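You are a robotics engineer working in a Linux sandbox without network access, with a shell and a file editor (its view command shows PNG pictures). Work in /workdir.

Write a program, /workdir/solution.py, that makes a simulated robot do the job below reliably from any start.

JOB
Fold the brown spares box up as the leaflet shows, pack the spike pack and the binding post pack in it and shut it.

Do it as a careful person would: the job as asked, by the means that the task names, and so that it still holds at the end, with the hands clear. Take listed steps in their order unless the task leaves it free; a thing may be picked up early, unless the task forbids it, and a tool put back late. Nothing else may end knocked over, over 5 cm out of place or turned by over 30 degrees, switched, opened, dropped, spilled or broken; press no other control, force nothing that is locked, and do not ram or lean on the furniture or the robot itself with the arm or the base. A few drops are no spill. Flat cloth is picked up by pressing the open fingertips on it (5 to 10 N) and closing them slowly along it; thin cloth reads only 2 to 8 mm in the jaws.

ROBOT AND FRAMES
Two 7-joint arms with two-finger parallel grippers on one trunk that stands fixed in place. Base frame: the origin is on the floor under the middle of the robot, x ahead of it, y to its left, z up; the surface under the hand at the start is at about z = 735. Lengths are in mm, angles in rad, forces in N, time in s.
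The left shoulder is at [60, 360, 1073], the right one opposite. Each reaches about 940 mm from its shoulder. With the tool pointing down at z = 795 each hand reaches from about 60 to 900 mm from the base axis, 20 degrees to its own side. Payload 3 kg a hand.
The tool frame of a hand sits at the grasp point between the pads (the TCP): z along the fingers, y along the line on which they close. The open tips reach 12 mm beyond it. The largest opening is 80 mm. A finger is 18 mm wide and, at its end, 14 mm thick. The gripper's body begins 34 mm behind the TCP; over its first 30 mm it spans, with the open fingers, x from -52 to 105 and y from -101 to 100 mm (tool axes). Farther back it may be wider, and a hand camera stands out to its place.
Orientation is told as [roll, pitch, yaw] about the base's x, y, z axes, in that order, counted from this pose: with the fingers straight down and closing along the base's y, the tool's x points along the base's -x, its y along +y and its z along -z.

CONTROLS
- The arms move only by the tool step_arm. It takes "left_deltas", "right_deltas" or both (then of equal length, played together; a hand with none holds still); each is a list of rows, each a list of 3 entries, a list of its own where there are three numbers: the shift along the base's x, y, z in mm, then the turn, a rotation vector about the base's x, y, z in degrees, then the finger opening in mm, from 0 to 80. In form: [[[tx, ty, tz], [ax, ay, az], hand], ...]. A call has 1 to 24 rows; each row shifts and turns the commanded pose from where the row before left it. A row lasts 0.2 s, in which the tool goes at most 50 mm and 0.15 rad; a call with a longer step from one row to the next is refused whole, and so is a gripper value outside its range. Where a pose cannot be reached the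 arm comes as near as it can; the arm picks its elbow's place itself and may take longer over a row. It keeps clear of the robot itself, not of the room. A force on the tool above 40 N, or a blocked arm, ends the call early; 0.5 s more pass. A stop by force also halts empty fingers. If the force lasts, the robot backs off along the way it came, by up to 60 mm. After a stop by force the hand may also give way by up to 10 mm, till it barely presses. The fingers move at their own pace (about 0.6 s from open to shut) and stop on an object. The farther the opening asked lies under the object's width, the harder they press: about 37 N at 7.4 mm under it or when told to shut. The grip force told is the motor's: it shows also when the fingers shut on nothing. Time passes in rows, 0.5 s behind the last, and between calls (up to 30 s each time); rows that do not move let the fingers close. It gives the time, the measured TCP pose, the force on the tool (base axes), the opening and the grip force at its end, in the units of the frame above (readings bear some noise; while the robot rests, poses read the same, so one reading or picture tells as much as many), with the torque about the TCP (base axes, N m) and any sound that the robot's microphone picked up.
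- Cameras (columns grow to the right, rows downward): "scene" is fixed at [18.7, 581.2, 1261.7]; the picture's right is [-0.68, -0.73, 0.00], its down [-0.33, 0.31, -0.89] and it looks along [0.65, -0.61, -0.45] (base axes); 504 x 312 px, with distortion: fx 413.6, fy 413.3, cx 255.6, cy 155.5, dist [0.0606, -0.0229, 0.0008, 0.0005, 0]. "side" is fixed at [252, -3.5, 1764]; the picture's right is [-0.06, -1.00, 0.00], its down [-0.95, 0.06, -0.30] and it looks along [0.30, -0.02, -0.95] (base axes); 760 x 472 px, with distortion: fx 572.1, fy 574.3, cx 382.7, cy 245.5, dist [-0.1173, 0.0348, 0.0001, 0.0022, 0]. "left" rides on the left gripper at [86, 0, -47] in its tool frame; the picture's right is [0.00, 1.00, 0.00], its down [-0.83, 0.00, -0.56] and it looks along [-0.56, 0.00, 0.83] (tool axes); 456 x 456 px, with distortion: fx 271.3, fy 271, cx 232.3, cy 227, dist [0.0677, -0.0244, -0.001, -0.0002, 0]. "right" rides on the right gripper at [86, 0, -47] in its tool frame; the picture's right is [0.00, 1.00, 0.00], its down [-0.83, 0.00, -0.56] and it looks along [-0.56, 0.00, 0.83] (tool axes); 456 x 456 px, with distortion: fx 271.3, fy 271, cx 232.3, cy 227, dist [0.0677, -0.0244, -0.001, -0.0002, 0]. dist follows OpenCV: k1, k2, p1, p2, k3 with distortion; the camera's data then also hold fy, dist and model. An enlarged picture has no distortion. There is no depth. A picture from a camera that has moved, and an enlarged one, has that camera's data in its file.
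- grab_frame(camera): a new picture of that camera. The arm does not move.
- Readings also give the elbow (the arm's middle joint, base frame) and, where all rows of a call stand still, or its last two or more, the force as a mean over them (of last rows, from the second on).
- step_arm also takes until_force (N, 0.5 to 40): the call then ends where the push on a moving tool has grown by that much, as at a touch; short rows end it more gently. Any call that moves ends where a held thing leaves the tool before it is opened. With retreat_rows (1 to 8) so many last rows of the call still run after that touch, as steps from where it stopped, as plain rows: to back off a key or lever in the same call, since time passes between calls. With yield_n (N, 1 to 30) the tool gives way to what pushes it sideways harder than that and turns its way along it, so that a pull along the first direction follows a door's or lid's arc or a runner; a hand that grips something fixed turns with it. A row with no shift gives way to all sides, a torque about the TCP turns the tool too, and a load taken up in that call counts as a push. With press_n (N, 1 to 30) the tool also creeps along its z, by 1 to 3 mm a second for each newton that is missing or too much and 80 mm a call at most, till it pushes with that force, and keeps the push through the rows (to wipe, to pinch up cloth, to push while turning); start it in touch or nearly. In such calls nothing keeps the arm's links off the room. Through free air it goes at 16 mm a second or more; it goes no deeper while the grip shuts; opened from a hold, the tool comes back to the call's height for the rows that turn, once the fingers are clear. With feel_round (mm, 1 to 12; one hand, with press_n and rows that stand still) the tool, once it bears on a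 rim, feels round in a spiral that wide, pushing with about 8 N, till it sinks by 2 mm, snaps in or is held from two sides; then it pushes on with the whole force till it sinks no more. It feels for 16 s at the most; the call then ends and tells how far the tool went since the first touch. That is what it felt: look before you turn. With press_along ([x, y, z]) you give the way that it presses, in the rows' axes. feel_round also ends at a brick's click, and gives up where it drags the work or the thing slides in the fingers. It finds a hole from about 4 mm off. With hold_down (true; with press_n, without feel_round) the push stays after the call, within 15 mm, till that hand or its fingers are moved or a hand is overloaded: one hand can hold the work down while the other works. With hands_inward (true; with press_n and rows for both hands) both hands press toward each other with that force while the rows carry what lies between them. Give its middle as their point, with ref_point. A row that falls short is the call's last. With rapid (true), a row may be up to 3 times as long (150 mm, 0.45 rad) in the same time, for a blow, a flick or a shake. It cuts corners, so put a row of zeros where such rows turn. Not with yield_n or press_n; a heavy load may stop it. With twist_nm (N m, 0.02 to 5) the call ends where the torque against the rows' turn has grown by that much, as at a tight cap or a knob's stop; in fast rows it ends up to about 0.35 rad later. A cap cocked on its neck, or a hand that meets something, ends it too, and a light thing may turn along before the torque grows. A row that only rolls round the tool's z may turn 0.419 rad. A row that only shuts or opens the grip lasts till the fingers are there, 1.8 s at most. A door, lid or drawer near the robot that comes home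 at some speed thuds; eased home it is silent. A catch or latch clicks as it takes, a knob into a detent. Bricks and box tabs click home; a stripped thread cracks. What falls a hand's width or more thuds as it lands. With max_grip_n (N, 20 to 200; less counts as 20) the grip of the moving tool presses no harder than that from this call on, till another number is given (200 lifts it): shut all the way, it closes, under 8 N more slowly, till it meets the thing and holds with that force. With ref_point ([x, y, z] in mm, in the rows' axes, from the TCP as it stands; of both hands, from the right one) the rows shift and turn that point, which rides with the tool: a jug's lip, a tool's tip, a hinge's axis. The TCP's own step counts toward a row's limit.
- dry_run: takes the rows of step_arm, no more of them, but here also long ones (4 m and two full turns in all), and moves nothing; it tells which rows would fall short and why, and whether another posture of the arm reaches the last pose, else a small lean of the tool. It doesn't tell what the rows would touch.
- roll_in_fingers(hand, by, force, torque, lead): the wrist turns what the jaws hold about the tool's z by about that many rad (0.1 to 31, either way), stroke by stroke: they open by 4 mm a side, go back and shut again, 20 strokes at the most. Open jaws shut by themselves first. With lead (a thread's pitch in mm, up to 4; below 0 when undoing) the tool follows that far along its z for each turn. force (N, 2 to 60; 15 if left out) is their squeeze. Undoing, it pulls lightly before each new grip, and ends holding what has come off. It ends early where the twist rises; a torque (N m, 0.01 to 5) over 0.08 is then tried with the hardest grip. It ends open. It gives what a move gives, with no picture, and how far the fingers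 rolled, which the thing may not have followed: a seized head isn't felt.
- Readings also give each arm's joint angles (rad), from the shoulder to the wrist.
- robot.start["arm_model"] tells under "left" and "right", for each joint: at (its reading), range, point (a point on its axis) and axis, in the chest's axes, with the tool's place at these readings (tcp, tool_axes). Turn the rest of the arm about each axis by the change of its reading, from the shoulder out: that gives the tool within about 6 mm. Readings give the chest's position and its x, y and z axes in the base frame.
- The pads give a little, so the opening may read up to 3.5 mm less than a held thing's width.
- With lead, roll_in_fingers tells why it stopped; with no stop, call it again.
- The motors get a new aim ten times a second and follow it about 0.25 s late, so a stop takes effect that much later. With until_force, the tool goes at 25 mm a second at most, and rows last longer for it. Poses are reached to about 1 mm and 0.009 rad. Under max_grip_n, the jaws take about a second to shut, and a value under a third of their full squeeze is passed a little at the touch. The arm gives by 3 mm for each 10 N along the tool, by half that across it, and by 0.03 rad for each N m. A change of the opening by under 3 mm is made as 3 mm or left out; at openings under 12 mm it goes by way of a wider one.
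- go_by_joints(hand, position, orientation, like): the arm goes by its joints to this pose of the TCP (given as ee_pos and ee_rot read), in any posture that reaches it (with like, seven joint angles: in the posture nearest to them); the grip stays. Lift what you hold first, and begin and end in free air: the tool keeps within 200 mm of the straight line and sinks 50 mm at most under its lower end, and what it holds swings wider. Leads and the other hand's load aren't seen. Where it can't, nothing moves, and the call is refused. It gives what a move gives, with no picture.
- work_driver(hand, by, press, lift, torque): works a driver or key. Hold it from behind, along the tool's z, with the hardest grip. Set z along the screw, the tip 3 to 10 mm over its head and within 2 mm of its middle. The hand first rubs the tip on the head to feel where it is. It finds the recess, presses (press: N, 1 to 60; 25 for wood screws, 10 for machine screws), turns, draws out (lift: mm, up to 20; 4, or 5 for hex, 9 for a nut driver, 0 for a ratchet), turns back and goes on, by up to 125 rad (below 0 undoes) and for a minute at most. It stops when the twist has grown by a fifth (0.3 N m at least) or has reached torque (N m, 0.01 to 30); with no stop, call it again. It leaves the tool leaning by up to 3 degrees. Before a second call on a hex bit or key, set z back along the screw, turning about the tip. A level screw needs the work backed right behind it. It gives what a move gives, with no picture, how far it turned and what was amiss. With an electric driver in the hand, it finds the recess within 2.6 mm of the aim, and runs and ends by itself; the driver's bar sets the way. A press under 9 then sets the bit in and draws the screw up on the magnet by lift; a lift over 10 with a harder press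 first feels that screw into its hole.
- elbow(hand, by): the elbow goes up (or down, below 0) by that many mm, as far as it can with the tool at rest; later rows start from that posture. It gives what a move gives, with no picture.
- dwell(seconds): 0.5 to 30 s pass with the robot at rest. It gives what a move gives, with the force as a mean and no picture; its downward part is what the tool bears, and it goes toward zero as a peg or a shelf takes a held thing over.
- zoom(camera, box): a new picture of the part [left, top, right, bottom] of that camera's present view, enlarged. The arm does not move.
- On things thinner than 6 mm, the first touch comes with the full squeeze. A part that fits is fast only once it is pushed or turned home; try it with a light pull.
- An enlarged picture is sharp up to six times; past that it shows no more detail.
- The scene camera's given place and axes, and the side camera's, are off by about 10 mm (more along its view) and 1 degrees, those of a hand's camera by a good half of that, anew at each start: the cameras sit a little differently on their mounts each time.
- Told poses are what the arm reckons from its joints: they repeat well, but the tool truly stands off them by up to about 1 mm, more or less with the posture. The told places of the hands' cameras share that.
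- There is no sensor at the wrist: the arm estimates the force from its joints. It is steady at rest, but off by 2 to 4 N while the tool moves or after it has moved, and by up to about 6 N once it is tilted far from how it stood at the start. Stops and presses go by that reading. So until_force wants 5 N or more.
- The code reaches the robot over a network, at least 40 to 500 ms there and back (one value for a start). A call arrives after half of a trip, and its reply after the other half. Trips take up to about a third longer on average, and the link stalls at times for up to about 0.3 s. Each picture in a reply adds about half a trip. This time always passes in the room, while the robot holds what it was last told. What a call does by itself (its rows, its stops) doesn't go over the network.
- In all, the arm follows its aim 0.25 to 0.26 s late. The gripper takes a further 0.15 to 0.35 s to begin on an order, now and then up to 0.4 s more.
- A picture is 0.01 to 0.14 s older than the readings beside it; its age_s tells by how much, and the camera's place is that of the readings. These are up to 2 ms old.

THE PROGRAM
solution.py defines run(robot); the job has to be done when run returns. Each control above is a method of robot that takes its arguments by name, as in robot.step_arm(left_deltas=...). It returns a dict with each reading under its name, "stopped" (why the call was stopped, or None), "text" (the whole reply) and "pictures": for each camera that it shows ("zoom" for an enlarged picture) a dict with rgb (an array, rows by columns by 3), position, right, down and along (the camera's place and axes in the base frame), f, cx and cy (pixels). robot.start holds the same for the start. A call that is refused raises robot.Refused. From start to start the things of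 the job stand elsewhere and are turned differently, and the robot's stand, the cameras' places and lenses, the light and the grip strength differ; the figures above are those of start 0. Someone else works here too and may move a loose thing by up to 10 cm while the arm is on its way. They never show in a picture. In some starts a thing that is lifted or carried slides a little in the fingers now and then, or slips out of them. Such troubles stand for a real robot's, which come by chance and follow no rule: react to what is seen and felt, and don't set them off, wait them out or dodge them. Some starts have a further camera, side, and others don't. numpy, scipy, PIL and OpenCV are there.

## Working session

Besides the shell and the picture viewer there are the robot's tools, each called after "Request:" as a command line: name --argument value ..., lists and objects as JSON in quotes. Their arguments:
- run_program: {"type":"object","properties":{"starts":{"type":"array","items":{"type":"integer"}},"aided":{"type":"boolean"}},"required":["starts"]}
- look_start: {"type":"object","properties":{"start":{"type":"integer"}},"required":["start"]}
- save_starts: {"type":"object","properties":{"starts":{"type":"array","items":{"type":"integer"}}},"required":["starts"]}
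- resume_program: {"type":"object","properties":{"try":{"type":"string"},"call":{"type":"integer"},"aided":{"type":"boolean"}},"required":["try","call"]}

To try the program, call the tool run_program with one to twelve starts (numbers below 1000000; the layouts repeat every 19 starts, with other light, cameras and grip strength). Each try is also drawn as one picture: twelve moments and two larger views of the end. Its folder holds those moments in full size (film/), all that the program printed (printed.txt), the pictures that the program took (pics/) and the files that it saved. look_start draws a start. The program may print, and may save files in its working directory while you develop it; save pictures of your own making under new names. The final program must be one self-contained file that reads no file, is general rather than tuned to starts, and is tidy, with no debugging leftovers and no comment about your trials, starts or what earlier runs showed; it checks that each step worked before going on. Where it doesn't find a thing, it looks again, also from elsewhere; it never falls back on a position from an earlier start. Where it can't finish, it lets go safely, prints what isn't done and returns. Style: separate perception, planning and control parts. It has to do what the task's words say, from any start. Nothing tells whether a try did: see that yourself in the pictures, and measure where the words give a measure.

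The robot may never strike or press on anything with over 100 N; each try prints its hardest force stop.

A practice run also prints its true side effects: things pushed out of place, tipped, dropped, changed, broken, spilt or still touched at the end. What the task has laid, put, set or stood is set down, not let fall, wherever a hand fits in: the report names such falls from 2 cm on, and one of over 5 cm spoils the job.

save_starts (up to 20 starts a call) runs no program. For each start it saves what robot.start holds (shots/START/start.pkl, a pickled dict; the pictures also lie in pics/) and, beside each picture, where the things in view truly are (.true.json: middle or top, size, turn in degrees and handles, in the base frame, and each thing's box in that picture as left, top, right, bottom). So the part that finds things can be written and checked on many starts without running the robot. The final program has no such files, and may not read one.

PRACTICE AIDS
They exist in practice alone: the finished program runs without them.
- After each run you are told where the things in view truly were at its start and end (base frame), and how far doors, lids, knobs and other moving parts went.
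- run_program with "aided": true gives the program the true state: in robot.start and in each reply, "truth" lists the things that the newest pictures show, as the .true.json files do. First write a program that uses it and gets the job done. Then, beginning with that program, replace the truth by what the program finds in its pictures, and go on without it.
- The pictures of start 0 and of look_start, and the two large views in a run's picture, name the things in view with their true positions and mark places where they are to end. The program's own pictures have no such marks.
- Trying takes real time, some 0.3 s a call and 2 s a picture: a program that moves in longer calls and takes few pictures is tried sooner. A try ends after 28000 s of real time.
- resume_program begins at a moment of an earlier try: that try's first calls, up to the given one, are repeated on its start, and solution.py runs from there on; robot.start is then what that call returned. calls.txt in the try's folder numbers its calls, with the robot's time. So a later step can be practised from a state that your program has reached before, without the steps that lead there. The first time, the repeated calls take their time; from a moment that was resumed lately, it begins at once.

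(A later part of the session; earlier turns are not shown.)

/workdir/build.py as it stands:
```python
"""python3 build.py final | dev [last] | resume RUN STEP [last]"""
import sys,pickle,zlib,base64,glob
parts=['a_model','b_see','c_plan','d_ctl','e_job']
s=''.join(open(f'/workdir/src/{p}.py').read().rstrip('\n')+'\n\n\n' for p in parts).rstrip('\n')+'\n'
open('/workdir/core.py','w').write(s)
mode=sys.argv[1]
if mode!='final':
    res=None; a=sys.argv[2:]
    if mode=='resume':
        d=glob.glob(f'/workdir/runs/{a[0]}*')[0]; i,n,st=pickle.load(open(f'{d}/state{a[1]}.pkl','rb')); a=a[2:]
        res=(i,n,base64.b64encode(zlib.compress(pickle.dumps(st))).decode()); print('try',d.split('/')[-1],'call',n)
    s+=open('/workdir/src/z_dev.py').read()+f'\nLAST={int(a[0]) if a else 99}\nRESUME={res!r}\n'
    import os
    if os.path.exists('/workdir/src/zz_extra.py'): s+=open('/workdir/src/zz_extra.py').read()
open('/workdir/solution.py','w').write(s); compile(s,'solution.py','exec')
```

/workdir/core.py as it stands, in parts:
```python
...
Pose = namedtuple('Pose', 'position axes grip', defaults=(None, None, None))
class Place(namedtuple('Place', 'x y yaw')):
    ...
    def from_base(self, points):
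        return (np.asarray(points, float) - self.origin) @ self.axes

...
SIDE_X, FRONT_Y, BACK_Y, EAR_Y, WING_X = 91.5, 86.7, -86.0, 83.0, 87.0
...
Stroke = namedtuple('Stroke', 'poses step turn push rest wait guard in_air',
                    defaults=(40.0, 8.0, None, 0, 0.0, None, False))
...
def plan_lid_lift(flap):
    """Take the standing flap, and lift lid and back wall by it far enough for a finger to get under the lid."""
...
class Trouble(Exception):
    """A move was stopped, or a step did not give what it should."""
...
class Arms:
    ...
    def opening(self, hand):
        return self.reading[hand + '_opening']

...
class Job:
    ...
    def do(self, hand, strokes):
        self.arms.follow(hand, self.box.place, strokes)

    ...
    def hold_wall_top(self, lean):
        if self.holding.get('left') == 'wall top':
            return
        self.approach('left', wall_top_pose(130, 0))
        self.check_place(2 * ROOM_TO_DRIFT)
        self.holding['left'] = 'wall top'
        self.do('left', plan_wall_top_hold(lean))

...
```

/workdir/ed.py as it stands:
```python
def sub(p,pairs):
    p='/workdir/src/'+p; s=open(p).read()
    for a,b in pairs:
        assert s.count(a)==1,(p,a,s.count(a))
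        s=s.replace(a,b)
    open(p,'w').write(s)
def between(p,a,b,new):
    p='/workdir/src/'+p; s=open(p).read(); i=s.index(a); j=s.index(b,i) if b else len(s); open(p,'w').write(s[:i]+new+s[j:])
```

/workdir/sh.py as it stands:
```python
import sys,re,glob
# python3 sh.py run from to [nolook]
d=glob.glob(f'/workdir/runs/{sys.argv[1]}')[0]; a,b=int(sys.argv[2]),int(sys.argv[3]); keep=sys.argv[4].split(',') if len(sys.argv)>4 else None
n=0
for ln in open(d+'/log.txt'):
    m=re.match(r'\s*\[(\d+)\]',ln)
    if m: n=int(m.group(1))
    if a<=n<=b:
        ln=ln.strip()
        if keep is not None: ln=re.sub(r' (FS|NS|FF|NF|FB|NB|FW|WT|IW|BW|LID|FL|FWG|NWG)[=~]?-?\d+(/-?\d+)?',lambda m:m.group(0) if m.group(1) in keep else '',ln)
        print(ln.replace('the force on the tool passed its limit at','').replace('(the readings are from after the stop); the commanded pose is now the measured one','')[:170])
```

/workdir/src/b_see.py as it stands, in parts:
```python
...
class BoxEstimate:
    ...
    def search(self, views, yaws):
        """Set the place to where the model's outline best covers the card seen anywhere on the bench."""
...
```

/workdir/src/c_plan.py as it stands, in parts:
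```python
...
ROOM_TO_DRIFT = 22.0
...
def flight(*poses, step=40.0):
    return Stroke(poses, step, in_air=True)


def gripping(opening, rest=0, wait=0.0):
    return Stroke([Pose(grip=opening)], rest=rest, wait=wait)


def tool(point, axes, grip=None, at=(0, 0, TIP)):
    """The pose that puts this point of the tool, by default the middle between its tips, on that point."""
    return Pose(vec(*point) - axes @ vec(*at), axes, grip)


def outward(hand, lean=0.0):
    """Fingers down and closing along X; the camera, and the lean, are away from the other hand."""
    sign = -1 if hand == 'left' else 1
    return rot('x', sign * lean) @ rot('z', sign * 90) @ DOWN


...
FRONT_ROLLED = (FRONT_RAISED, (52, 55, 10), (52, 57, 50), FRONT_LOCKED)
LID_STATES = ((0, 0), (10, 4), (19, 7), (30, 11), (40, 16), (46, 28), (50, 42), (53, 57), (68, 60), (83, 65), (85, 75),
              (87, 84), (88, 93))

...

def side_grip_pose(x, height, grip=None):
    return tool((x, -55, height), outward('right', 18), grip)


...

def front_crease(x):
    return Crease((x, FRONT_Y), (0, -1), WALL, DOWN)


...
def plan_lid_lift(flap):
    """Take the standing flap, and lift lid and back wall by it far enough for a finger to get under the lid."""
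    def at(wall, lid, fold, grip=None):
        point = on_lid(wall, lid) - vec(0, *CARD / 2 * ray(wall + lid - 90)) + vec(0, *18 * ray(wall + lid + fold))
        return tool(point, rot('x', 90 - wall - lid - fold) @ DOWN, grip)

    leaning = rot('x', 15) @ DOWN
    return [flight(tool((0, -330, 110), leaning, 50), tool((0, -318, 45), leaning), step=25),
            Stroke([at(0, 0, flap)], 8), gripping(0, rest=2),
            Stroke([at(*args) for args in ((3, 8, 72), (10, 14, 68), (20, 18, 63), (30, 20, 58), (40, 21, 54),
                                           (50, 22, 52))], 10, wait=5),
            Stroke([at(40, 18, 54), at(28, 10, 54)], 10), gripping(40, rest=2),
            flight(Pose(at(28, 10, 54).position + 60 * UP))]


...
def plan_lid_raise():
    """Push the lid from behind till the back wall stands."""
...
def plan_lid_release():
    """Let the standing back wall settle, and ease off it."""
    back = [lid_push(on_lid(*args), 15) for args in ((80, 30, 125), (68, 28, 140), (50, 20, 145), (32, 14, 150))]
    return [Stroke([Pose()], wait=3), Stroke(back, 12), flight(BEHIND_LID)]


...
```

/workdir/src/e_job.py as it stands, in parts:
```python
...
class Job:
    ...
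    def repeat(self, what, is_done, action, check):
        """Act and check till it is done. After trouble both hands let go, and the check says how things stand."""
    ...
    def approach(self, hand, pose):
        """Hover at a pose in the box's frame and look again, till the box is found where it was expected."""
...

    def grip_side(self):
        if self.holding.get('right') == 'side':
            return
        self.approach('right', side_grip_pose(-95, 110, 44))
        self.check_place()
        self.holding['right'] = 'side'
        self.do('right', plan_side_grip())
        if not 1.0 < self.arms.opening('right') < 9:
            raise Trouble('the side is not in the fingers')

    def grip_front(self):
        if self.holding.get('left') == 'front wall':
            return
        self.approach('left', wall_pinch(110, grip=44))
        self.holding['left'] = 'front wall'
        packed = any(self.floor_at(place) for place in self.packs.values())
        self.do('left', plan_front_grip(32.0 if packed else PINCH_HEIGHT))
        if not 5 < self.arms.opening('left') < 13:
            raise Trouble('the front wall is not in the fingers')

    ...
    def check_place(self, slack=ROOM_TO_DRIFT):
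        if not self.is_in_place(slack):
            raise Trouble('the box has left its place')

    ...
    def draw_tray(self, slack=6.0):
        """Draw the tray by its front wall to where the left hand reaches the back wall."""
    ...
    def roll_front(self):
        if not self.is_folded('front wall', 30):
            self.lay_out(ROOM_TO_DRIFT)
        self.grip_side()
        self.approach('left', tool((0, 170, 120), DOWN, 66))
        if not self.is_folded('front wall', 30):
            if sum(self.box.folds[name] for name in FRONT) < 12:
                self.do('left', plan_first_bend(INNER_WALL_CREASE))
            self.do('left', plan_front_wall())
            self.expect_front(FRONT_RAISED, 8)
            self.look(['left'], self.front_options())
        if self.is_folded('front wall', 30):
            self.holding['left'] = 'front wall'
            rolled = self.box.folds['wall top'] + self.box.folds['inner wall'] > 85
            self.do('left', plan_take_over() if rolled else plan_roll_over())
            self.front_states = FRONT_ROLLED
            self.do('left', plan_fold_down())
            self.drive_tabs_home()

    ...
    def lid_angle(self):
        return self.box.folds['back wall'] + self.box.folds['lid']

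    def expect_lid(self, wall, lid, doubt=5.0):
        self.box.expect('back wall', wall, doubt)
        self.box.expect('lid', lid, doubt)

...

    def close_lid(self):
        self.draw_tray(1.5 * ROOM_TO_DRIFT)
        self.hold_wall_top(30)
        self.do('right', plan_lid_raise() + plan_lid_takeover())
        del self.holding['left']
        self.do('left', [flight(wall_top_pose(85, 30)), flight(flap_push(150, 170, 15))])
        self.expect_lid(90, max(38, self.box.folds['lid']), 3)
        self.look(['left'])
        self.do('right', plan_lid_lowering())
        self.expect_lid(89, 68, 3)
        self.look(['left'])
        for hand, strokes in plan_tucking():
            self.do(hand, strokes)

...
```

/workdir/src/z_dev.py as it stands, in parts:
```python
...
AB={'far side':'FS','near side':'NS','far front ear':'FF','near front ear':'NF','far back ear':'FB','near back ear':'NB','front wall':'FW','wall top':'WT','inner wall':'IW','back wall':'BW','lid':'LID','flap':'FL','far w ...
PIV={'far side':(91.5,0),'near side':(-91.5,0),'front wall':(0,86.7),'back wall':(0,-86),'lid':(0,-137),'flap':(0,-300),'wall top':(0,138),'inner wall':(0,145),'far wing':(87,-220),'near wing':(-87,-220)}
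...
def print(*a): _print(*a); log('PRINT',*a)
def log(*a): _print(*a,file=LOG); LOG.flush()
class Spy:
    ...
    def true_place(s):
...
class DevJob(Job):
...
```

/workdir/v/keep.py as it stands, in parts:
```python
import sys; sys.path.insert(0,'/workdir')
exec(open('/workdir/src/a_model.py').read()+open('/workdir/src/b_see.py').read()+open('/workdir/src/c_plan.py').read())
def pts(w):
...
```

```bash
cd /workdir && for d in runs/067_* runs/068_* runs/070_* runs/074_*; do python3 - "$d" <<'E'
import sys,re
d=sys.argv[1]
T=open(d+'/log.txt').read()
if '==== 7' in T:
    S=T.split('==== 7')[1].split('==== 8')[0].split('\n')
    L=[l for l in S if '| box' in l]
    h=[l for l in L if re.search(r'L\(\S+,(8|9|7)\d,5\d\.\d\) F\S+ w40',l)]
    rr=[l for l in L if re.search(r'R\(\S+,(18\d|2[01]\d)\.\d\) \S+ w[23] ',l)]
    print(d[5:],' | '.join(re.search(r'L\(\S+ F\S+',l).group(0) for l in h[:3]),'||',' '.join(re.search(r'R\(\S+ F\S+',l).group(0)+' '+(re.findall(r'LID.\d+',l) or [''])[0] for l in rr[:2]), re.findall(r'box \S+ \S+ \S+',rr[0]) if rr else '')
E
done
```

```text
067_start1 L(-0,81,56.5) F-4,0,6 | L(-0,81,56.5) F-2,2,5 | L(-1,81,56.6) F-2,1,5 || R(1,-203,187.9) F-0,-3,0 LID=20 R(-0,-159,209.8) F0,-3,-0 LID=21 ['box 636 -15 -0.9']
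067_start2 L(-0,81,56.9) F-1,1,11 || R(-2,-204,187.6) F-3,-1,0 LID=27 R(-2,-159,209.7) F-1,-1,0 LID=28 ['box 539 -12 -2.9']
067_start3 L(-0,80,57.2) F1,-0,8 | L(-1,80,57.1) F2,0,7 | L(-1,81,57.0) F1,0,6 || R(1,-203,187.3) F-0,-1,0 LID=28 R(1,-158,210.3) F1,-1,0 LID=29 ['box 538 -105 -0.8']
067_start5 L(2,79,57.8) F-2,3,9 | L(2,79,57.6) F-1,2,6 | L(2,80,57.3) F-0,2,7 || R(1,-203,187.0) F-1,-1,1 LID=27 R(1,-159,208.9) F-2,-1,2 LID=28 ['box 490 -137 0.7']
068_start1 L(1,82,56.2) F-2,1,5 | L(1,81,56.7) F-2,1,5 | L(1,80,56.9) F-3,2,6 || R(0,-204,188.8) F-1,-3,-1 LID=20 R(1,-159,211.0) F1,-3,0 LID=20 ['box 635 -20 -0.2']
068_start10 L(1,80,56.9) F1,-3,12 | L(1,80,56.9) F2,-1,9 | L(1,80,56.8) F3,-2,9 || R(-1,-204,187.5) F-1,-3,1 LID=22 R(-1,-160,210.2) F1,-2,-2 LID=25 ['box 541 -108 0.7']
068_start7  || R(-1,-203,187.7) F2,-4,2 LID=27 R(-0,-158,209.2) F2,-4,-1 LID=27 ['box 542 -105 -0.7']
068_start8 L(0,80,57.2) F-4,0,6 | L(-0,80,57.2) F-0,1,6 | L(0,80,57.0) F-0,1,6 || R(-3,-205,188.0) F-0,-2,0 LID=22 R(-2,-160,210.5) F-3,-2,1 LID=24 ['box 591 -52 2.1']
068_start9 L(0,81,56.5) F2,0,7 | L(0,81,56.7) F-0,1,7 | L(0,81,56.6) F-0,1,7 || R(0,-204,187.3) F-0,-0,-1 LID=26 R(1,-158,209.5) F1,1,-1 LID=27 ['box 543 -104 -0.4']
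070_start11 L(0,81,56.7) F-2,3,7 | L(0,82,56.9) F1,2,6 | L(0,82,56.0) F0,1,4 || R(-1,-202,187.7) F0,-2,1 LID=37 R(0,-158,210.4) F1,-4,-1 LID=47 ['box 587 -70 -0.9']
070_start12 L(-1,81,56.7) F1,2,9 | L(-1,81,56.4) F2,3,8 | L(-1,81,56.3) F3,2,7 || R(-2,-203,188.1) F-1,-3,0 LID=21 R(-2,-159,210.1) F-1,-2,0 LID=22 ['box 586 -71 -0.0']
070_start13 L(-0,80,56.7) F0,-1,7 | L(0,80,56.9) F1,-2,7 | L(0,80,56.8) F2,-1,7 || R(-2,-204,188.2) F-1,-3,1 LID=23 R(-2,-159,210.1) F-1,-3,1 LID=24 ['box 582 -15 -0.2']
070_start14 L(1,81,56.5) F3,-2,7 | L(0,80,56.7) F2,2,8 | L(0,80,56.5) F2,0,8 || R(-0,-203,186.7) F-0,-1,0 LID=30 R(0,-159,208.9) F1,-0,-1 LID=32 ['box 589 -64 -0.0']
070_start7 L(-1,81,56.3) F-0,1,6 | L(-1,82,56.0) F2,-0,5 | L(-1,81,55.9) F2,-0,5 || R(1,-203,188.1) F2,-2,0 LID=24 R(0,-158,210.3) F2,-2,1 LID=25 ['box 544 -106 0.2']
074_start11 L(-1,84,55.4) F-2,0,6 | L(-1,84,55.3) F0,1,7 | L(-1,84,55.2) F-0,0,6 || R(-2,-202,187.8) F2,-3,1 LID=26 R(-2,-159,210.2) F-0,-6,1 LID=26 ['box 588 -69 -0.2']
074_start19 L(1,83,55.8) F-1,1,9 | L(0,86,55.6) F0,3,8 | L(0,84,55.1) F0,1,6 || R(1,-203,187.0) F-2,-4,0 LID=37 R(0,-160,210.2) F-1,-2,-1 LID=46 ['box 595 -64 -0.9']
074_start23 L(-1,85,54.3) F-2,1,8 | L(-1,85,54.5) F-2,1,8 | L(-1,85,54.3) F-1,-1,6 || R(0,-202,187.4) F0,-4,4 LID=26 R(1,-157,209.7) F1,-2,1 LID=27 ['box 490 -145 0.2']
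074_start35 L(0,84,54.8) F-2,1,9 | L(0,84,54.7) F-1,1,9 | L(-0,85,54.5) F-1,1,9 || R(-0,-204,187.5) F1,-0,1 LID=26 R(0,-159,209.9) F1,-1,0 LID=27 ['box 542 -107 0.8']
074_start36 L(0,84,55.1) F-2,-2,13 | L(1,84,55.0) F-1,-1,11 | L(0,84,54.9) F-2,-2,11 || R(1,-202,187.5) F1,-1,-1 LID=28 R(0,-158,209.9) F-0,-3,-3 LID=29 ['box 542 -107 -1.2']
074_start37 L(1,84,55.0) F-4,2,11 | L(1,84,55.1) F-1,2,10 | L(1,85,55.0) F-1,1,10 || R(2,-203,187.7) F-1,-4,-0 LID=25 R(2,-158,209.6) F-0,-4,0 LID=27 ['box 586 -69 0.2']
```

```bash
cd /workdir && for d in runs/067_* runs/068_* runs/070_* runs/074_*; do python3 - "$d" <<'E'
import sys,re
d=sys.argv[1]
T=open(d+'/log.txt').read()
if '==== 7' in T:
    S=T.split('==== 7')[1].split('==== 8')[0].split('\n')
    L=[l for l in S if '| box' in l]
    def g(l,ks): 
        a=dict((k,v) for k,v in re.findall(r'(\w+)[=~](-?\d+)',l)); return ' '.join(k+a.get(k,'0') for k in ks)
    rr=[l for l in L if re.search(r'R\(\S+,(18\d|2[01]\d)\.\d\) \S+ w[23] ',l)]
    print(d[5:],g(L[3],['FS','NS','FB','NB','FF','NF','FW','WT','IW']),'|',g(rr[-1],['LID','FS','NS','FB','NB']),'|',g(L[-1],['FS','NS']))
E
done; grep -n "^==== 28[5-8]" -A12 runs/074_start19/texts.txt | cut -c1-400 | head -60
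```

```text
067_start1 FS89 NS90 FB86 NB87 FF90 NF90 FW89 WT89 IW90 | LID21 FS89 NS90 FB86 NB87 | FS89 NS90
067_start2 FS90 NS90 FB86 NB86 FF90 NF90 FW89 WT87 IW92 | LID28 FS90 NS90 FB86 NB87 | FS90 NS90
067_start3 FS89 NS90 FB85 NB86 FF90 NF90 FW89 WT88 IW91 | LID29 FS89 NS90 FB85 NB86 | FS89 NS90
067_start5 FS90 NS90 FB86 NB86 FF90 NF90 FW90 WT86 IW94 | LID28 FS90 NS90 FB87 NB86 | FS90 NS90
068_start1 FS90 NS90 FB84 NB87 FF90 NF90 FW89 WT88 IW91 | LID20 FS90 NS90 FB87 NB87 | FS90 NS90
068_start10 FS90 NS90 FB87 NB85 FF90 NF90 FW89 WT89 IW90 | LID25 FS90 NS90 FB87 NB85 | FS90 NS90
068_start7 FS90 NS90 FB86 NB87 FF90 NF90 FW89 WT88 IW91 | LID27 FS90 NS90 FB87 NB87 | FS90 NS90
068_start8 FS89 NS90 FB86 NB86 FF90 NF90 FW89 WT87 IW93 | LID24 FS89 NS90 FB86 NB87 | FS89 NS90
068_start9 FS90 NS90 FB86 NB87 FF90 NF90 FW89 WT88 IW91 | LID27 FS90 NS90 FB87 NB87 | FS90 NS90
070_start11 FS90 NS90 FB85 NB85 FF90 NF90 FW89 WT87 IW92 | LID47 FS90 NS90 FB85 NB85 | FS90 NS90
070_start12 FS90 NS90 FB86 NB87 FF90 NF90 FW89 WT88 IW91 | LID22 FS90 NS90 FB86 NB87 | FS90 NS90
070_start13 FS90 NS90 FB84 NB85 FF90 NF90 FW89 WT88 IW91 | LID23 FS90 NS90 FB87 NB85 | FS90 NS90
070_start14 FS90 NS90 FB86 NB85 FF90 NF90 FW89 WT88 IW91 | LID32 FS90 NS90 FB86 NB85 | FS90 NS90
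070_start7 FS90 NS90 FB85 NB86 FF90 NF90 FW89 WT89 IW90 | LID24 FS90 NS90 FB85 NB87 | FS90 NS90
074_start11 FS90 NS90 FB89 NB87 FF90 NF90 FW89 WT89 IW90 | LID26 FS90 NS90 FB88 NB87 | FS90 NS90
074_start19 FS90 NS90 FB88 NB89 FF90 NF90 FW89 WT87 IW92 | LID46 FS90 NS90 FB88 NB89 | FS90 NS90
074_start23 FS90 NS90 FB88 NB89 FF90 NF90 FW89 WT89 IW91 | LID27 FS90 NS90 FB88 NB88 | FS90 NS90
074_start35 FS90 NS90 FB87 NB88 FF90 NF90 FW89 WT88 IW91 | LID27 FS90 NS90 FB87 NB88 | FS90 NS90
074_start36 FS90 NS90 FB90 NB89 FF90 NF90 FW89 WT89 IW90 | LID29 FS90 NS90 FB90 NB89 | FS90 NS90
074_start37 FS90 NS90 FB89 NB88 FF90 NF90 FW90 WT84 IW95 | LID27 FS90 NS90 FB89 NB88 | FS90 NS90
5175:==== 285
5176-clock: 639.1
5177-left_ee_pos: [596.0, 24.4, 801.6]
5178-left_ee_rot: [0.005, -0.438, -1.583]
5179-left_force: [-0.5, 1.2, 8.8]
5180-left_mean force: [-0.63, 1.23, 8.85]
5181-left_torque: [0.02, 0.57, 0.06]
5182-left_opening: 39.5
5183-left_grasp_force: 0.1
5184-left_joint angles: [-0.232, 0.826, 0.726, 2.019, -0.279, 0.326, -1.047]
5185-left_elbow: [339.0, 369.9, 1242.0]
5186-right_ee_pos: [591.4, -372.6, 764.9]
5187-right_ee_rot: [0.264, 0.0, -0.009]
--
5198:==== 286
5199-clock: 644.7
5200-left_ee_pos: [596.1, 25.4, 801.5]
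5201-left_ee_rot: [0.004, -0.437, -1.583]
5202-left_force: [0.0, 3.0, 7.3]
5203-left_torque: [-0.04, 0.47, -0.07]
5204-left_opening: 39.5
5205-left_grasp_force: 0.0
5206-left_joint angles: [-0.234, 0.824, 0.724, 2.019, -0.279, 0.326, -1.047]
5207-left_elbow: [339.0, 369.9, 1242.0]
5208-right_ee_pos: [592.3, -263.1, 933.0]
5209-right_ee_rot: [-0.41, 0.0, -0.011]
5210-right_force: [-1.8, -3.8, 0.5]
--
5219:==== 287
5220-clock: 646.6
5221-left_ee_pos: [596.1, 25.9, 801.5]
5222-left_ee_rot: [0.005, -0.437, -1.583]
5223-left_force: [-0.4, 3.6, 7.8]
5224-left_torque: [-0.06, 0.46, -0.1]
5225-left_opening: 39.5
5226-left_grasp_force: 0.2
5227-left_joint angles: [-0.234, 0.824, 0.724, 2.019, -0.279, 0.326, -1.049]
5228-left_elbow: [339.0, 369.9, 1242.0]
5229-right_ee_pos: [592.8, -217.8, 955.2]
5230-right_ee_rot: [-0.592, 0.0, -0.012]
5231-right_force: [-1.3, -1.9, -1.0]
--
5240:==== 288
5241-clock: 652.4
5242-left_ee_pos: [596.2, 25.6, 801.5]
5243-left_ee_rot: [0.004, -0.437, -1.583]
5244-left_force: [0.1, 3.3, 7.5]
5245-left_mean force: [-0.06, 3.65, 7.55]
5246-left_torque: [-0.05, 0.47, -0.11]
5247-left_opening: 39.5
5248-left_grasp_force: 0.2
5249-left_joint angles: [-0.234, 0.824, 0.724, 2.019, -0.279, 0.326, -1.047]
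5250-left_elbow: [339.0, 369.9, 1242.0]
5251-right_ee_pos: [593.0, -218.0, 955.1]
5252-right_ee_rot: [-0.592, 0.0, -0.012]
```

```bash
cd /workdir && cat ed.py; cat > src/zz_extra.py <<'E'
def piv(j,tag):
    s=j.spy; s.grab_frame(camera='scene')
    try: s.grab_frame(camera='side')
    except Exception: pass
    p=s.true_place(); out=tag
    for k in('back wall','lid','flap','front wall','wall top'):
        if k in s.T: out+=' %s%s(%.1f,%.1f)%.0f'%(AB[k],'=' if k in s.T else '~',*p.from_base(s.T[k]['pivot'])[1:],s.T[k]['now'])
    log('   PIV',out,s.T['brown spares box']['centre'],s.T['brown spares box'].get('tilt'))
def lift_lid(self):
    self.hold_wall_top(25)
    st=plan_lid_lift(75)
    self.do('right',st[:3]); piv(self,'gripped')
    for pose in st[3].poses:
        self.do('right',[Stroke([pose],10)]); piv(self,'lift')
    log(self.spy.T['brown spares box'],self.spy.T['back wall'])
    raise SystemExit
DevJob.raise_back=lift_lid
E
python3 build.py resume 074_start19 7 7
```

```text
def sub(p,pairs):
    p='/workdir/src/'+p; s=open(p).read()
    for a,b in pairs:
        assert s.count(a)==1,(p,a,s.count(a))
        s=s.replace(a,b)
    open(p,'w').write(s)
def between(p,a,b,new):
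    p='/workdir/src/'+p; s=open(p).read(); i=s.index(a); j=s.index(b,i) if b else len(s); open(p,'w').write(s[:i]+new+s[j:])
try 074_start19 call 275
```

```bash
cd /workdir && sed -i 's/    raise SystemExit/    raise Trouble("end")/' src/zz_extra.py && python3 build.py resume 074_start19 7 7
```

```text
try 074_start19 call 275
```

Request:
resume_program --try "074_start19" --call 275 --aided true

```text
start 19: the program ran to its end; ended at 665 s after 35 calls; force stops 0; side effects: none; picture: runs/075_start19/film.png
truly, at the start (base frame, mm): brown spares box middle [650.0, -81.0, 736.0], turned 177.0 degrees; spike pack middle [758.0, 241.0, 746.0], turned 121.0 degrees; brown spares box inside top [650.0, -83.0, 738.0], turned 177.0 degrees; binding post pack middle [526.0, 225.0, 746.0], turned 145.0 degrees; brown spares box right back ear middle [526.0, -186.0, 736.0], turned to 0.0 degrees (shut 90.0, open 0.0); brown spares box right lid wing middle [530.0, -297.0, 736.0], turned to 0.0 degrees (shut 90.0, open 0.0); brown spares box back wall middle [643.0, -193.0, 736.0], turned to -0.0 degrees (shut 90.0, open 0.0); brown spares box lid middle [637.0, -300.0, 736.0], turned to 0.0 degrees (shut 90.0, open 0.0); brown spares box right side middle [533.0, -74.0, 736.0], turned to 0.0 degrees (shut 90.0, open 0.0); brown spares box lid flap middle [630.0, -402.0, 736.0], turned to 0.0 degrees (shut 90.0, open 0.0); brown spares box left back ear middle [760.0, -200.0, 736.0], turned to 0.0 degrees (shut 90.0, open 0.0); brown spares box left lid wing middle [743.0, -310.0, 736.0], turned to 0.0 degrees (shut 90.0, open 0.0); brown spares box left side middle [767.0, -88.0, 736.0], turned to 0.0 degrees (shut 90.0, open 0.0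); brown spares box right front ear middle [540.0, 38.0, 736.0], turned to -0.0 degrees (shut 90.0, open 0.0); brown spares box front wall middle [656.0, 31.0, 736.0], turned to -0.0 degrees (shut 90.0, open 0.0); leaflet middle [885.0, -306.0, 868.0], turned -94.0 degrees
truly, at the end (base frame, mm): brown spares box middle [595.0, -66.0, 736.0], turned 179.0 degrees; spike pack middle [758.0, 241.0, 746.0], turned 121.0 degrees; brown spares box inside top [595.0, -68.0, 738.0], turned 179.0 degrees; binding post pack middle [526.0, 225.0, 746.0], turned 145.0 degrees; brown spares box wall top middle [596.0, 17.0, 788.0], turned to 87.3 degrees (shut 90.0, open 0.0); brown spares box inner wall middle [596.0, 13.0, 763.0], turned to 91.9 degrees (shut 90.0, open 0.0); brown spares box front wall middle [596.0, 21.0, 762.0], turned to 89.4 degrees (shut 90.0, open 0.0); brown spares box right side middle [503.0, -65.0, 762.0], turned to 89.9 degrees (shut 90.0, open 0.0); brown spares box left side middle [686.0, -67.0, 762.0], turned to 89.8 degrees (shut 90.0, open 0.0); brown spares box left lid wing middle [679.0, -279.0, 786.0], turned to 92.4 degrees (shut 90.0, open 0.0); brown spares box lid middle [593.0, -281.0, 766.0], turned to 13.3 degrees (shut 90.0, open 0.0); brown spares box right lid wing middle [507.0, -277.0, 786.0], turned to 94.7 degrees (shut 90.0, open 0.0); brown spares box lid flap middle [592.0, -365.0, 812.0], turned to 54.8 degrees (shut 90.0, open 0.0); brown spares box right back ear middle [531.0, -149.0, 762.0], turned to 88.7 degrees (shut 90.0, open 0.0); brown spares box left back ear middle [657.0, -151.0, 762.0], turned to 88.1 degrees (shut 90.0, open 0.0); brown spares box back wall middle [594.0, -178.0, 739.0], turned to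 4.9 degrees (shut 90.0, open 0.0)
truly, parts that move: brown spares box right back ear turns from 90 (shut) to 0 (open) degrees: 0 at the start, -70.8 to 149.8 on the way, 88.7 at the end; brown spares box right lid wing turns from 90 (shut) to 0 (open) degrees: 0 at the start, 0 to 164.7 on the way, 94.7 at the end; brown spares box back wall turns from 90 (shut) to 0 (open) degrees: -0 at the start, -1.5 to 28.8 on the way, 4.9 at the end; brown spares box lid turns from 90 (shut) to 0 (open) degrees: 0 at the start, -0.5 to 45 on the way, 13.3 at the end; brown spares box right side turns from 90 (shut) to 0 (open) degrees: 0 at the start, 0 to 160.1 on the way, 89.9 at the end; brown spares box lid flap turns from 90 (shut) to 0 (open) degrees: 0 at the start, 0 to 94.9 on the way, 54.8 at the end; brown spares box left back ear turns from 90 (shut) to 0 (open) degrees: 0 at the start, -40.7 to 149 on the way, 88.1 at the end; brown spares box left lid wing turns from 90 (shut) to 0 (open) degrees: 0 at the start, 0 to 160.2 on the way, 92.4 at the end
FAILED in 7 raise the back wall: end
```

```bash
cd /workdir; cut -c1-260 runs/075_start19/log.txt | tail -24
```

```text
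    [282] 631s L(1,83,55.7) F-1,1,10 w39 g0 | FS=90 NS=90 FF=90 NF=90 FB=88 NB=89 FW=89 WT=87 IW=92 FL=55 FWG=92 NWG~95 | box 594 -64 -0.5
    [283] 634s R(2,-318,45.6) F-1,-0,2 w50 g0 | FS=90 NS=90 FF=90 NF=90 FB=88 NB~89 FW=90 WT=87 IW=92 FL=55 FWG=92 NWG=95 | box 595 -64 -0.6 z1
    [284] 636s R(1,-305,18.0) F-2,-1,1 w50 g0 | FS=90 NS=90 FF=90 NF=90 FB=88 NB~89 FW=89 WT=87 IW=92 FL=55 FWG=92 NWG=95 | box 595 -64 -0.6 z1
    [285] 640s R(1,-305,18.5) F-3,-0,0 w3 g21 | FS=90 NS=90 FF=90 NF=90 FB=88 NB~89 FW=90 WT=87 IW=92 FL=74 FWG=92 NWG=95 | box 595 -64 -0.7
   PIV gripped BW=(-87.0,2.0)-0 LID=(-138.0,1.0)0 FL=(-300.0,3.0)74 FW=(87.0,1.0)90 WT=(87.0,52.0)87 [595.0, -64.0, 736.0] 0
    [288] 642s R(2,-299,53.0) F-0,-4,0 w3 g21 | FS=90 NS=90 FF~90 NF~90 FB=88 NB=89 FW=90 WT=87 IW=92 BW=5 LID=6 FL=72 FWG=92 NWG=95 | box 595 -64 -0.7 z1
   PIV lift BW=(-86.8,1.0)5 LID=(-136.8,6.0)6 FL=(-296.8,37.0)72 FW=(87.2,1.0)90 WT=(87.2,52.0)87 [595.0, -64.0, 736.0] 0
    [291] 645s R(1,-285,93.8) F-0,-5,0 w3 g21 | FS=90 NS=90 FF~90 NF~90 FB=88 NB=89 FW=90 WT=87 IW=92 BW=12 LID=12 FL=68 FWG=92 NWG=95 | box 594 -64 -0.8 z1
   PIV lift BW=(-86.0,1.0)12 LID=(-136.0,12.0)12 FL=(-286.0,77.0)68 FW=(87.0,1.0)90 WT=(87.0,52.0)87 [595.0, -64.0, 736.0] 0
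    [294] 647s R(1,-260,135.9) F-1,-2,-0 w3 g21 | FS=90 NS=90 FF~90 NF~90 FB=88 NB=89 FW=90 WT=87 IW=92 BW=16 LID=21 FL=62 FWG=92 NWG=95 | box 595 -64 -0.8 z1
   PIV lift BW=(-86.0,3.0)16 LID=(-135.0,18.0)21 FL=(-262.0,120.0)62 FW=(87.0,1.0)90 WT=(87.0,52.0)87 [595.0, -64.0, 737.0] 1
    [297] 650s R(2,-229,168.0) F-1,-2,-0 w3 g20 | FS=90 NS=90 FF~90 NF~90 FB=88 NB=89 FW=90 WT=87 IW=92 BW=20 LID=30 FL=56 FWG=92 NWG=95 | box 595 -64 -0.8 z2
   PIV lift BW=(-86.0,6.0)20 LID=(-134.0,24.0)30 FL=(-235.0,152.0)56 FW=(87.0,1.0)90 WT=(88.0,52.0)87 [595.0, -64.0, 738.0] 1
    [300] 652s R(1,-197,192.1) F0,-1,-0 w3 g20 | FS=90 NS=90 FF~90 NF~90 FB=88 NB=89 FW=90 WT=87 IW=92 BW=25 LID=37 FL=51 FWG=92 NWG=95 | box 595 -64 -0.9 z4
   PIV lift BW=(-86.5,8.0)25 LID=(-131.5,31.0)37 FL=(-202.5,177.0)51 FW=(86.5,1.0)90 WT=(88.5,52.0)87 [595.0, -64.0, 740.0] 2
    [303] 655s R(1,-158,209.2) F-0,-2,-1 w3 g21 | FS=90 NS=90 FF~90 NF~90 FB=88 NB=89 FW=90 WT=87 IW=92 BW=29 LID=45 FL=47 FWG=92 NWG=95 | box 595 -65 -0.9 z5
   PIV lift BW=(-86.0,10.0)29 LID=(-130.0,37.0)45 FL=(-167.0,196.0)47 FW=(87.0,1.0)90 WT=(89.0,52.0)87 [595.0, -65.0, 741.0] 3
{'name': 'brown spares box', 'centre': [595.0, -65.0, 741.0], 'size': [183.0, 173.0, 3.0], 'yaw': 179.0, 'tilt': 3, 'foot_top_z': [735.0, 747.0]} {'name': 'brown spares box back wall', 'centre': [593.0, -173.0, 759.0], 'moves': 'turns', 'axis': [-1.0, 0.01, 0.
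PRINT FAILED in 7 raise the back wall: end
    [306] 658s R(1,-158,208.4) F-1,-2,-1 w27 g0 | FS=90 NS=90 FF~90 NF~90 FB=88 NB=89 FW=90 WT=87 IW=92 BW=26 LID=41 FL=56 FWG=92 NWG=95 | box 595 -65 -0.9 z3
    [307] 661s R(1,-157,207.2) F-2,-1,-1 w51 g0 | FS=90 NS=90 FF~90 NF~90 FB=88 NB=89 FW=89 WT=87 IW=92 BW=5 LID=13 FL=55 FWG=92 NWG=95 | box 595 -66 -0.7
    [308] 663s L(0,85,54.8) F0,-0,3 w63 g0 | FS=90 NS=90 FF~90 NF~90 FB=88 NB=89 FW=89 WT=87 IW=92 BW=5 LID=13 FL=55 FWG=92 NWG=95 | box 595 -66 -0.7
    [309] 664s L(0,85,90.1) F-1,0,0 w64 g0 | FS=90 NS=90 FF~90 NF~90 FB=88 NB=89 FW=89 WT=87 IW=92 BW=5 LID=13 FL=55 FWG=92 NWG=95 | box 595 -66 -0.7
    [310] 665s L(0,84,111.6) F-1,-0,1 w64 g0 | FS=90 NS=90 FF~90 NF~90 FB=88 NB=89 FW=89 WT=87 IW=92 BW=5 LID=13 FL=55 FWG=92 NWG=95 | box 595 -66 -0.7
```

```bash
cd /workdir && rm src/zz_extra.py && python3 - <<'E'
from ed import *
between('c_plan.py','def side_grip_pose','def front_crease','''def side_grip_pose(hand, x, height, grip=None):
    return tool((x, 30 if hand == 'left' else -55, height), outward(hand, 18), grip)


def plan_side_grip(hand):
    """Take the near side and bear down on it."""
    at = partial(side_grip_pose, hand)
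    return [flight(at(-95, 85, 44), at(-95, 40), step=25), Stroke([at(-SIDE_X, 28)], 8),
            gripping(16, rest=3), gripping(0, rest=5), Stroke([at(-SIDE_X, 22 if hand == 'left' else 23)], 3, rest=2)]


''')
sub('c_plan.py',[("""((3, 8, 72), (10, 14, 68), (20, 18, 63), (30, 20, 58), (40, 21, 54),
                                           (50, 22, 52))]""","""((4, 7, 72), (13, 11, 68), (24, 13, 63), (35, 14, 58), (46, 14, 54),
                                           (57, 14, 52))]"""),
 ("Stroke([at(40, 18, 54), at(28, 10, 54)], 10)","Stroke([at(44, 13, 54), at(31, 8, 54)], 10)"),
 ("Pose(at(28, 10, 54).position","Pose(at(31, 8, 54).position"),
 ("""LID_STATES = ((0, 0), (10, 4), (19, 7), (30, 11), (40, 16), (46, 28), (50, 42), (53, 57), (68, 60), (83, 65), (85, 75),
              (87, 84), (88, 93))""","""LID_STATES = ((0, 0), (10, 4), (18, 5), (25, 6), (31, 11), (38, 15), (24, 41), (46, 28), (50, 42), (53, 57), (68, 60),
              (83, 65), (85, 75), (87, 84), (88, 93))""")])
between('e_job.py','    def grip_side','    def grip_front','''    def grip_side(self, hand, slack=ROOM_TO_DRIFT):
        if self.holding.get(hand) == 'side':
            return
        self.approach(hand, side_grip_pose(hand, -95, 110, 44))
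        self.check_place(slack)
        self.holding[hand] = 'side'
        self.do(hand, plan_side_grip(hand))
        if not 1.0 < self.arms.opening(hand) < 9:
            raise Trouble('the side is not in the fingers')

''')
between('e_job.py','    def lift_lid','    def close_lid','''    def lift_lid(self):
        """The tray is held by its side: if it could tip, the lid would fold instead of the back wall."""
        self.draw_tray(1.5 * ROOM_TO_DRIFT)
        self.grip_side('left', 2 * ROOM_TO_DRIFT)
        self.expect_lid(25, 6)
        self.do('right', plan_lid_lift(75))

    def push_back_wall(self):
        self.draw_tray(1.5 * ROOM_TO_DRIFT)
        self.hold_wall_top(25)
        self.expect_lid(38, 15)
        self.do('right', plan_lid_raise() + plan_lid_release())

    def raise_back(self):
        self.repeat('lifting the lid', lambda: self.lid_angle() > 18, self.lift_lid, self.look_at_lid)
        self.repeat('raising the back wall', lambda: self.lid_angle() > 42, self.push_back_wall, self.look_at_lid)

''')
sub('e_job.py',[("        self.grip_side()\n","        self.grip_side('right')\n")])
E
python3 build.py resume 074_start19 7 9
```

```text
try 074_start19 call 275
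```

Request:
resume_program --try "074_start19" --call 275 --aided true

```text
start 19: the program ran to its end; ended at 821 s after 103 calls; force stops 0; side effects: none; picture: runs/076_start19/film.png
truly, at the start (base frame, mm): brown spares box middle [650.0, -81.0, 736.0], turned 177.0 degrees; spike pack middle [758.0, 241.0, 746.0], turned 121.0 degrees; brown spares box inside top [650.0, -83.0, 738.0], turned 177.0 degrees; binding post pack middle [526.0, 225.0, 746.0], turned 145.0 degrees; brown spares box right back ear middle [526.0, -186.0, 736.0], turned to 0.0 degrees (shut 90.0, open 0.0); brown spares box right lid wing middle [530.0, -297.0, 736.0], turned to 0.0 degrees (shut 90.0, open 0.0); brown spares box back wall middle [643.0, -193.0, 736.0], turned to -0.0 degrees (shut 90.0, open 0.0); brown spares box lid middle [637.0, -300.0, 736.0], turned to 0.0 degrees (shut 90.0, open 0.0); brown spares box right side middle [533.0, -74.0, 736.0], turned to 0.0 degrees (shut 90.0, open 0.0); brown spares box lid flap middle [630.0, -402.0, 736.0], turned to 0.0 degrees (shut 90.0, open 0.0); brown spares box left back ear middle [760.0, -200.0, 736.0], turned to 0.0 degrees (shut 90.0, open 0.0); brown spares box left lid wing middle [743.0, -310.0, 736.0], turned to 0.0 degrees (shut 90.0, open 0.0); brown spares box left side middle [767.0, -88.0, 736.0], turned to 0.0 degrees (shut 90.0, open 0.0); brown spares box right front ear middle [540.0, 38.0, 736.0], turned to -0.0 degrees (shut 90.0, open 0.0); brown spares box front wall middle [656.0, 31.0, 736.0], turned to -0.0 degrees (shut 90.0, open 0.0); leaflet middle [885.0, -306.0, 868.0], turned -94.0 degrees
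truly, at the end (base frame, mm): brown spares box middle [597.0, -55.0, 736.0], turned 180.0 degrees; spike pack middle [566.0, -91.0, 749.0], turned 90.0 degrees; brown spares box inside top [597.0, -57.0, 738.0], turned 180.0 degrees; binding post pack middle [630.0, -36.0, 749.0], turned 90.0 degrees; brown spares box wall top middle [597.0, 28.0, 788.0], turned to 87.3 degrees (shut 90.0, open 0.0); brown spares box right side middle [505.0, -55.0, 762.0], turned to 89.9 degrees (shut 90.0, open 0.0); brown spares box right lid wing middle [512.0, -59.0, 764.0], turned to 94.6 degrees (shut 90.0, open 0.0); brown spares box front wall middle [597.0, 32.0, 762.0], turned to 89.4 degrees (shut 90.0, open 0.0); brown spares box inner wall middle [597.0, 25.0, 763.0], turned to 91.9 degrees (shut 90.0, open 0.0); brown spares box lid flap middle [597.0, 20.0, 760.0], turned to 85.1 degrees (shut 90.0, open 0.0); brown spares box lid middle [597.0, -62.0, 784.0], turned to 94.6 degrees (shut 90.0, open 0.0); brown spares box back wall middle [597.0, -143.0, 762.0], turned to 87.7 degrees (shut 90.0, open 0.0); brown spares box left lid wing middle [683.0, -60.0, 764.0], turned to 92.3 degrees (shut 90.0, open 0.0); brown spares box left side middle [689.0, -55.0, 762.0], turned to 89.7 degrees (shut 90.0, open 0.0); leaflet middle [885.0, -306.0, 868.0], turned -94.0 degrees
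truly, parts that move: brown spares box right back ear turns from 90 (shut) to 0 (open) degrees: 0 at the start, 0 to 90 on the way, 89.5 at the end; brown spares box right lid wing turns from 90 (shut) to 0 (open) degrees: 0 at the start, 0 to 94.7 on the way, 94.6 at the end; brown spares box back wall turns from 90 (shut) to 0 (open) degrees: -0 at the start, -0.1 to 90.5 on the way, 87.7 at the end; brown spares box lid turns from 90 (shut) to 0 (open) degrees: 0 at the start, -0.7 to 94.6 on the way, 94.6 at the end; brown spares box right side turns from 90 (shut) to 0 (open) degrees: 0 at the start, 0 to 90.2 on the way, 89.9 at the end; brown spares box lid flap turns from 90 (shut) to 0 (open) degrees: 0 at the start, 0 to 112.3 on the way, 85.1 at the end; brown spares box left back ear turns from 90 (shut) to 0 (open) degrees: 0 at the start, 0 to 90 on the way, 89.5 at the end; brown spares box left lid wing turns from 90 (shut) to 0 (open) degrees: 0 at the start, 0 to 92.4 on the way, 92.3 at the end
DONE 815.0
```

```bash
cd /workdir
python3 sh.py 076_start19 275 322 BW,LID,FL 2>&1 | cut -c1-150
```

```text
[276] 622s L(0,-142,6.1) F1,-1,4 w80 g0 | FL=55 | box 594 -64 -0.5 z1
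[277] 623s L(0,-142,89.4) F1,0,-0 w80 g0 | FL=55 | box 594 -64 -0.6 z1
[278] 624s L(0,-142,90.8) F1,-0,0 w80 g0 | FL=55 | box 594 -64 -0.6 z1
[279] 626s L(-95,28,109.0) F-0,1,-1 w44 g0 | FL=55 | box 594 -64 -0.6 z1
[280] LOOK l at 595 -65 -0.6 err 0.5 -1.5 0.0 q 0.97 FL55/55
[281] 628s L(-94,29,40.6) F-0,1,1 w44 g0 | FL=55 | box 594 -64 -0.6 z1
[282] 629s L(-90,29,28.4) F-1,0,2 w44 g0 | FL=55 | box 594 -64 -0.6 z1
[283] 632s L(-91,28,28.5) F-1,0,2 w16 g0 | FL=55 | box 594 -64 -0.6 z1
[284] 634s L(-91,29,28.5) F-1,0,2 w3 g21 | FL=55 | box 595 -63 -0.2
[285] 636s L(-91,29,28.4) F-5,3,16 w3 g21 | FL=55 | box 596 -64 -0.2
[286] 639s R(-3,-319,45.0) F-1,-1,-0 w50 g0 | FL=55 | box 596 -64 -0.2
[287] 641s R(-4,-307,18.8) F-2,-1,-0 w50 g0 | FL=55 | box 596 -64 -0.2
[288] 645s R(-4,-306,19.6) F-2,2,-0 w3 g20 | FL=74 | box 596 -64 -0.1
[289] 650s R(-4,-198,195.9) F-2,-1,-2 w3 g20 | BW=47 LID=12 FL=54 | box 597 -64 0.0 z1
[290] 652s R(-4,-159,213.7) F-2,-1,-2 w3 g21 | BW=59 LID=11 FL=53 | box 597 -64 0.1 z1
[291] 658s L(-91,29,28.2) F-0,0,14 w3 g21 R(-4,-159,213.6) F-3,-1,-1 w3 g21 | BW=59 LID=11 FL=53 | box 597 -64 0.1 z1
[292] 661s R(-5,-257,148.7) F-1,-0,-1 w3 g20 | BW=35 LID=2 FL=56 | box 597 -64 -0.0 z1
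[293] 663s R(-5,-258,148.8) F-0,-1,1 w40 g0 | BW=29 FL=55 | box 597 -64 0.0
[294] 664s R(-4,-257,209.2) F-0,-2,-1 w40 g0 | BW=23 FL=55 | box 597 -64 0.0 z1
[295] 667s L(-91,29,28.2) F-1,0,2 w27 g0 | BW=23 FL=55 | box 597 -65 -0.1
[296] 668s L(-91,29,90.6) F-0,0,0 w27 g0 | BW=23 FL=55 | box 597 -65 -0.1
[297] 669s L(-91,29,110.5) F0,1,1 w27 g0 | BW=23 FL=55 | box 597 -65 -0.1
[298] 671s L(-131,111,150.6) F-1,0,1 w80 g0 | BW=23 FL=55 | box 597 -65 -0.1
[299] LOOK l at 598 -66 -0.2 err 1.2 -1.0 -0.0 q 0.97 0.97 BW23/23 LID-0/-1 FL55/55
[300] 674s L(2,81,130.1) F1,0,1 w40 g0 | BW~23 FL=55 | box 597 -65 -0.2
[301] LOOK l at 598 -65 -0.2 err 0.9 -0.6 -0.1 q 1.00 BW23/23 LID-0/-1 FL55/55
[302] 677s L(2,84,63.0) F0,0,1 w40 g0 | BW=23 FL=55 | box 597 -65 -0.1
[303] 678s L(1,83,55.7) F-1,2,8 w40 g0 | BW=23 FL=55 | box 597 -65 -0.1
[304] 683s R(44,-315,76.4) F-2,-1,-0 w72 g0 | BW=23 FL=55 | box 597 -65 -0.1
[305] 688s R(43,-157,189.1) F-1,-2,2 w72 g0 | BW=66 LID=10 FL=55 | box 597 -65 -0.1
[306] 692s R(42,-39,143.1) F-0,-2,2 w72 g0 | BW=90 LID=34 FL=55 | box 597 -65 -0.1
[307] 693s R(42,-39,143.0) F-1,-2,2 w72 g0 | BW=90 LID=34 FL=55 | box 597 -65 -0.1
[308] 697s L(1,83,55.6) F-0,2,8 w40 g0 R(42,-39,143.0) F-1,-2,1 w72 g0 | BW=90 LID=34 FL=55 | box 597 -65 -0.1
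[309] 702s R(42,-248,135.2) F-2,-2,1 w72 g0 | BW=37 LID=14 FL=57 | box 597 -65 0.0
[310] 704s R(-1,-369,270.2) F-2,-1,0 w72 g0 | BW=37 LID=14 FL=55 | box 597 -65 0.0
[311] 706s L(2,84,55.8) F-1,1,0 w64 g0 | BW=37 LID=14 FL=55 | box 597 -65 -0.1
[312] 707s L(2,84,91.7) F0,1,0 w64 g0 | BW=37 LID=14 FL=55 | box 597 -65 -0.1
[313] 708s L(1,84,110.2) F-0,1,1 w64 g0 | BW=37 LID=14 FL=55 | box 597 -65 -0.1
[314] 710s L(-129,110,150.4) F0,-0,2 w80 g0 | BW=37 LID=14 FL=55 | box 597 -65 -0.1
[315] LOOK l at 598 -67 -0.0 err 1.4 -1.4 0.1 q 0.95 0.95 BW36/37 LID16/14 FL55/55
[315] end of step at 598 -67 -0.0 err 1.4 -1.4 0.1 q  BW36/37 LID16/14 FL55/55
==== 8 pack the two packs call 315
[316] 713s L(-70,289,110.2) F2,0,1 w74 g0 | BW=37 LID=14 FL=55 | box 597 -65 -0.1
pack 317 bindi [527. 224. -35.] miss 1.0 ([526.0, 225.0, 746.0], -35.0)
[318] 715s L(-69,288,55.3) F0,0,1 w74 g0 | BW~37 LID=14 FL=55 | box 597 -65 -0.0
pack 319 bindi [527. 224. -35.] miss 0.9 ([526.0, 225.0, 746.0], -35.0)
[320] 716s L(-70,290,35.9) F0,-0,1 w74 g0 | BW~37 LID=14 FL=55 | box 597 -65 -0.0
[321] 718s L(-70,289,5.7) F1,0,1 w74 g0 | BW~37 LID=14 FL=55 | box 597 -65 -0.0
[322] 721s L(-70,289,5.7) F0,0,1 w48 g21 | BW~37 LID=14 FL=55 | box 597 -65 -0.0
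```

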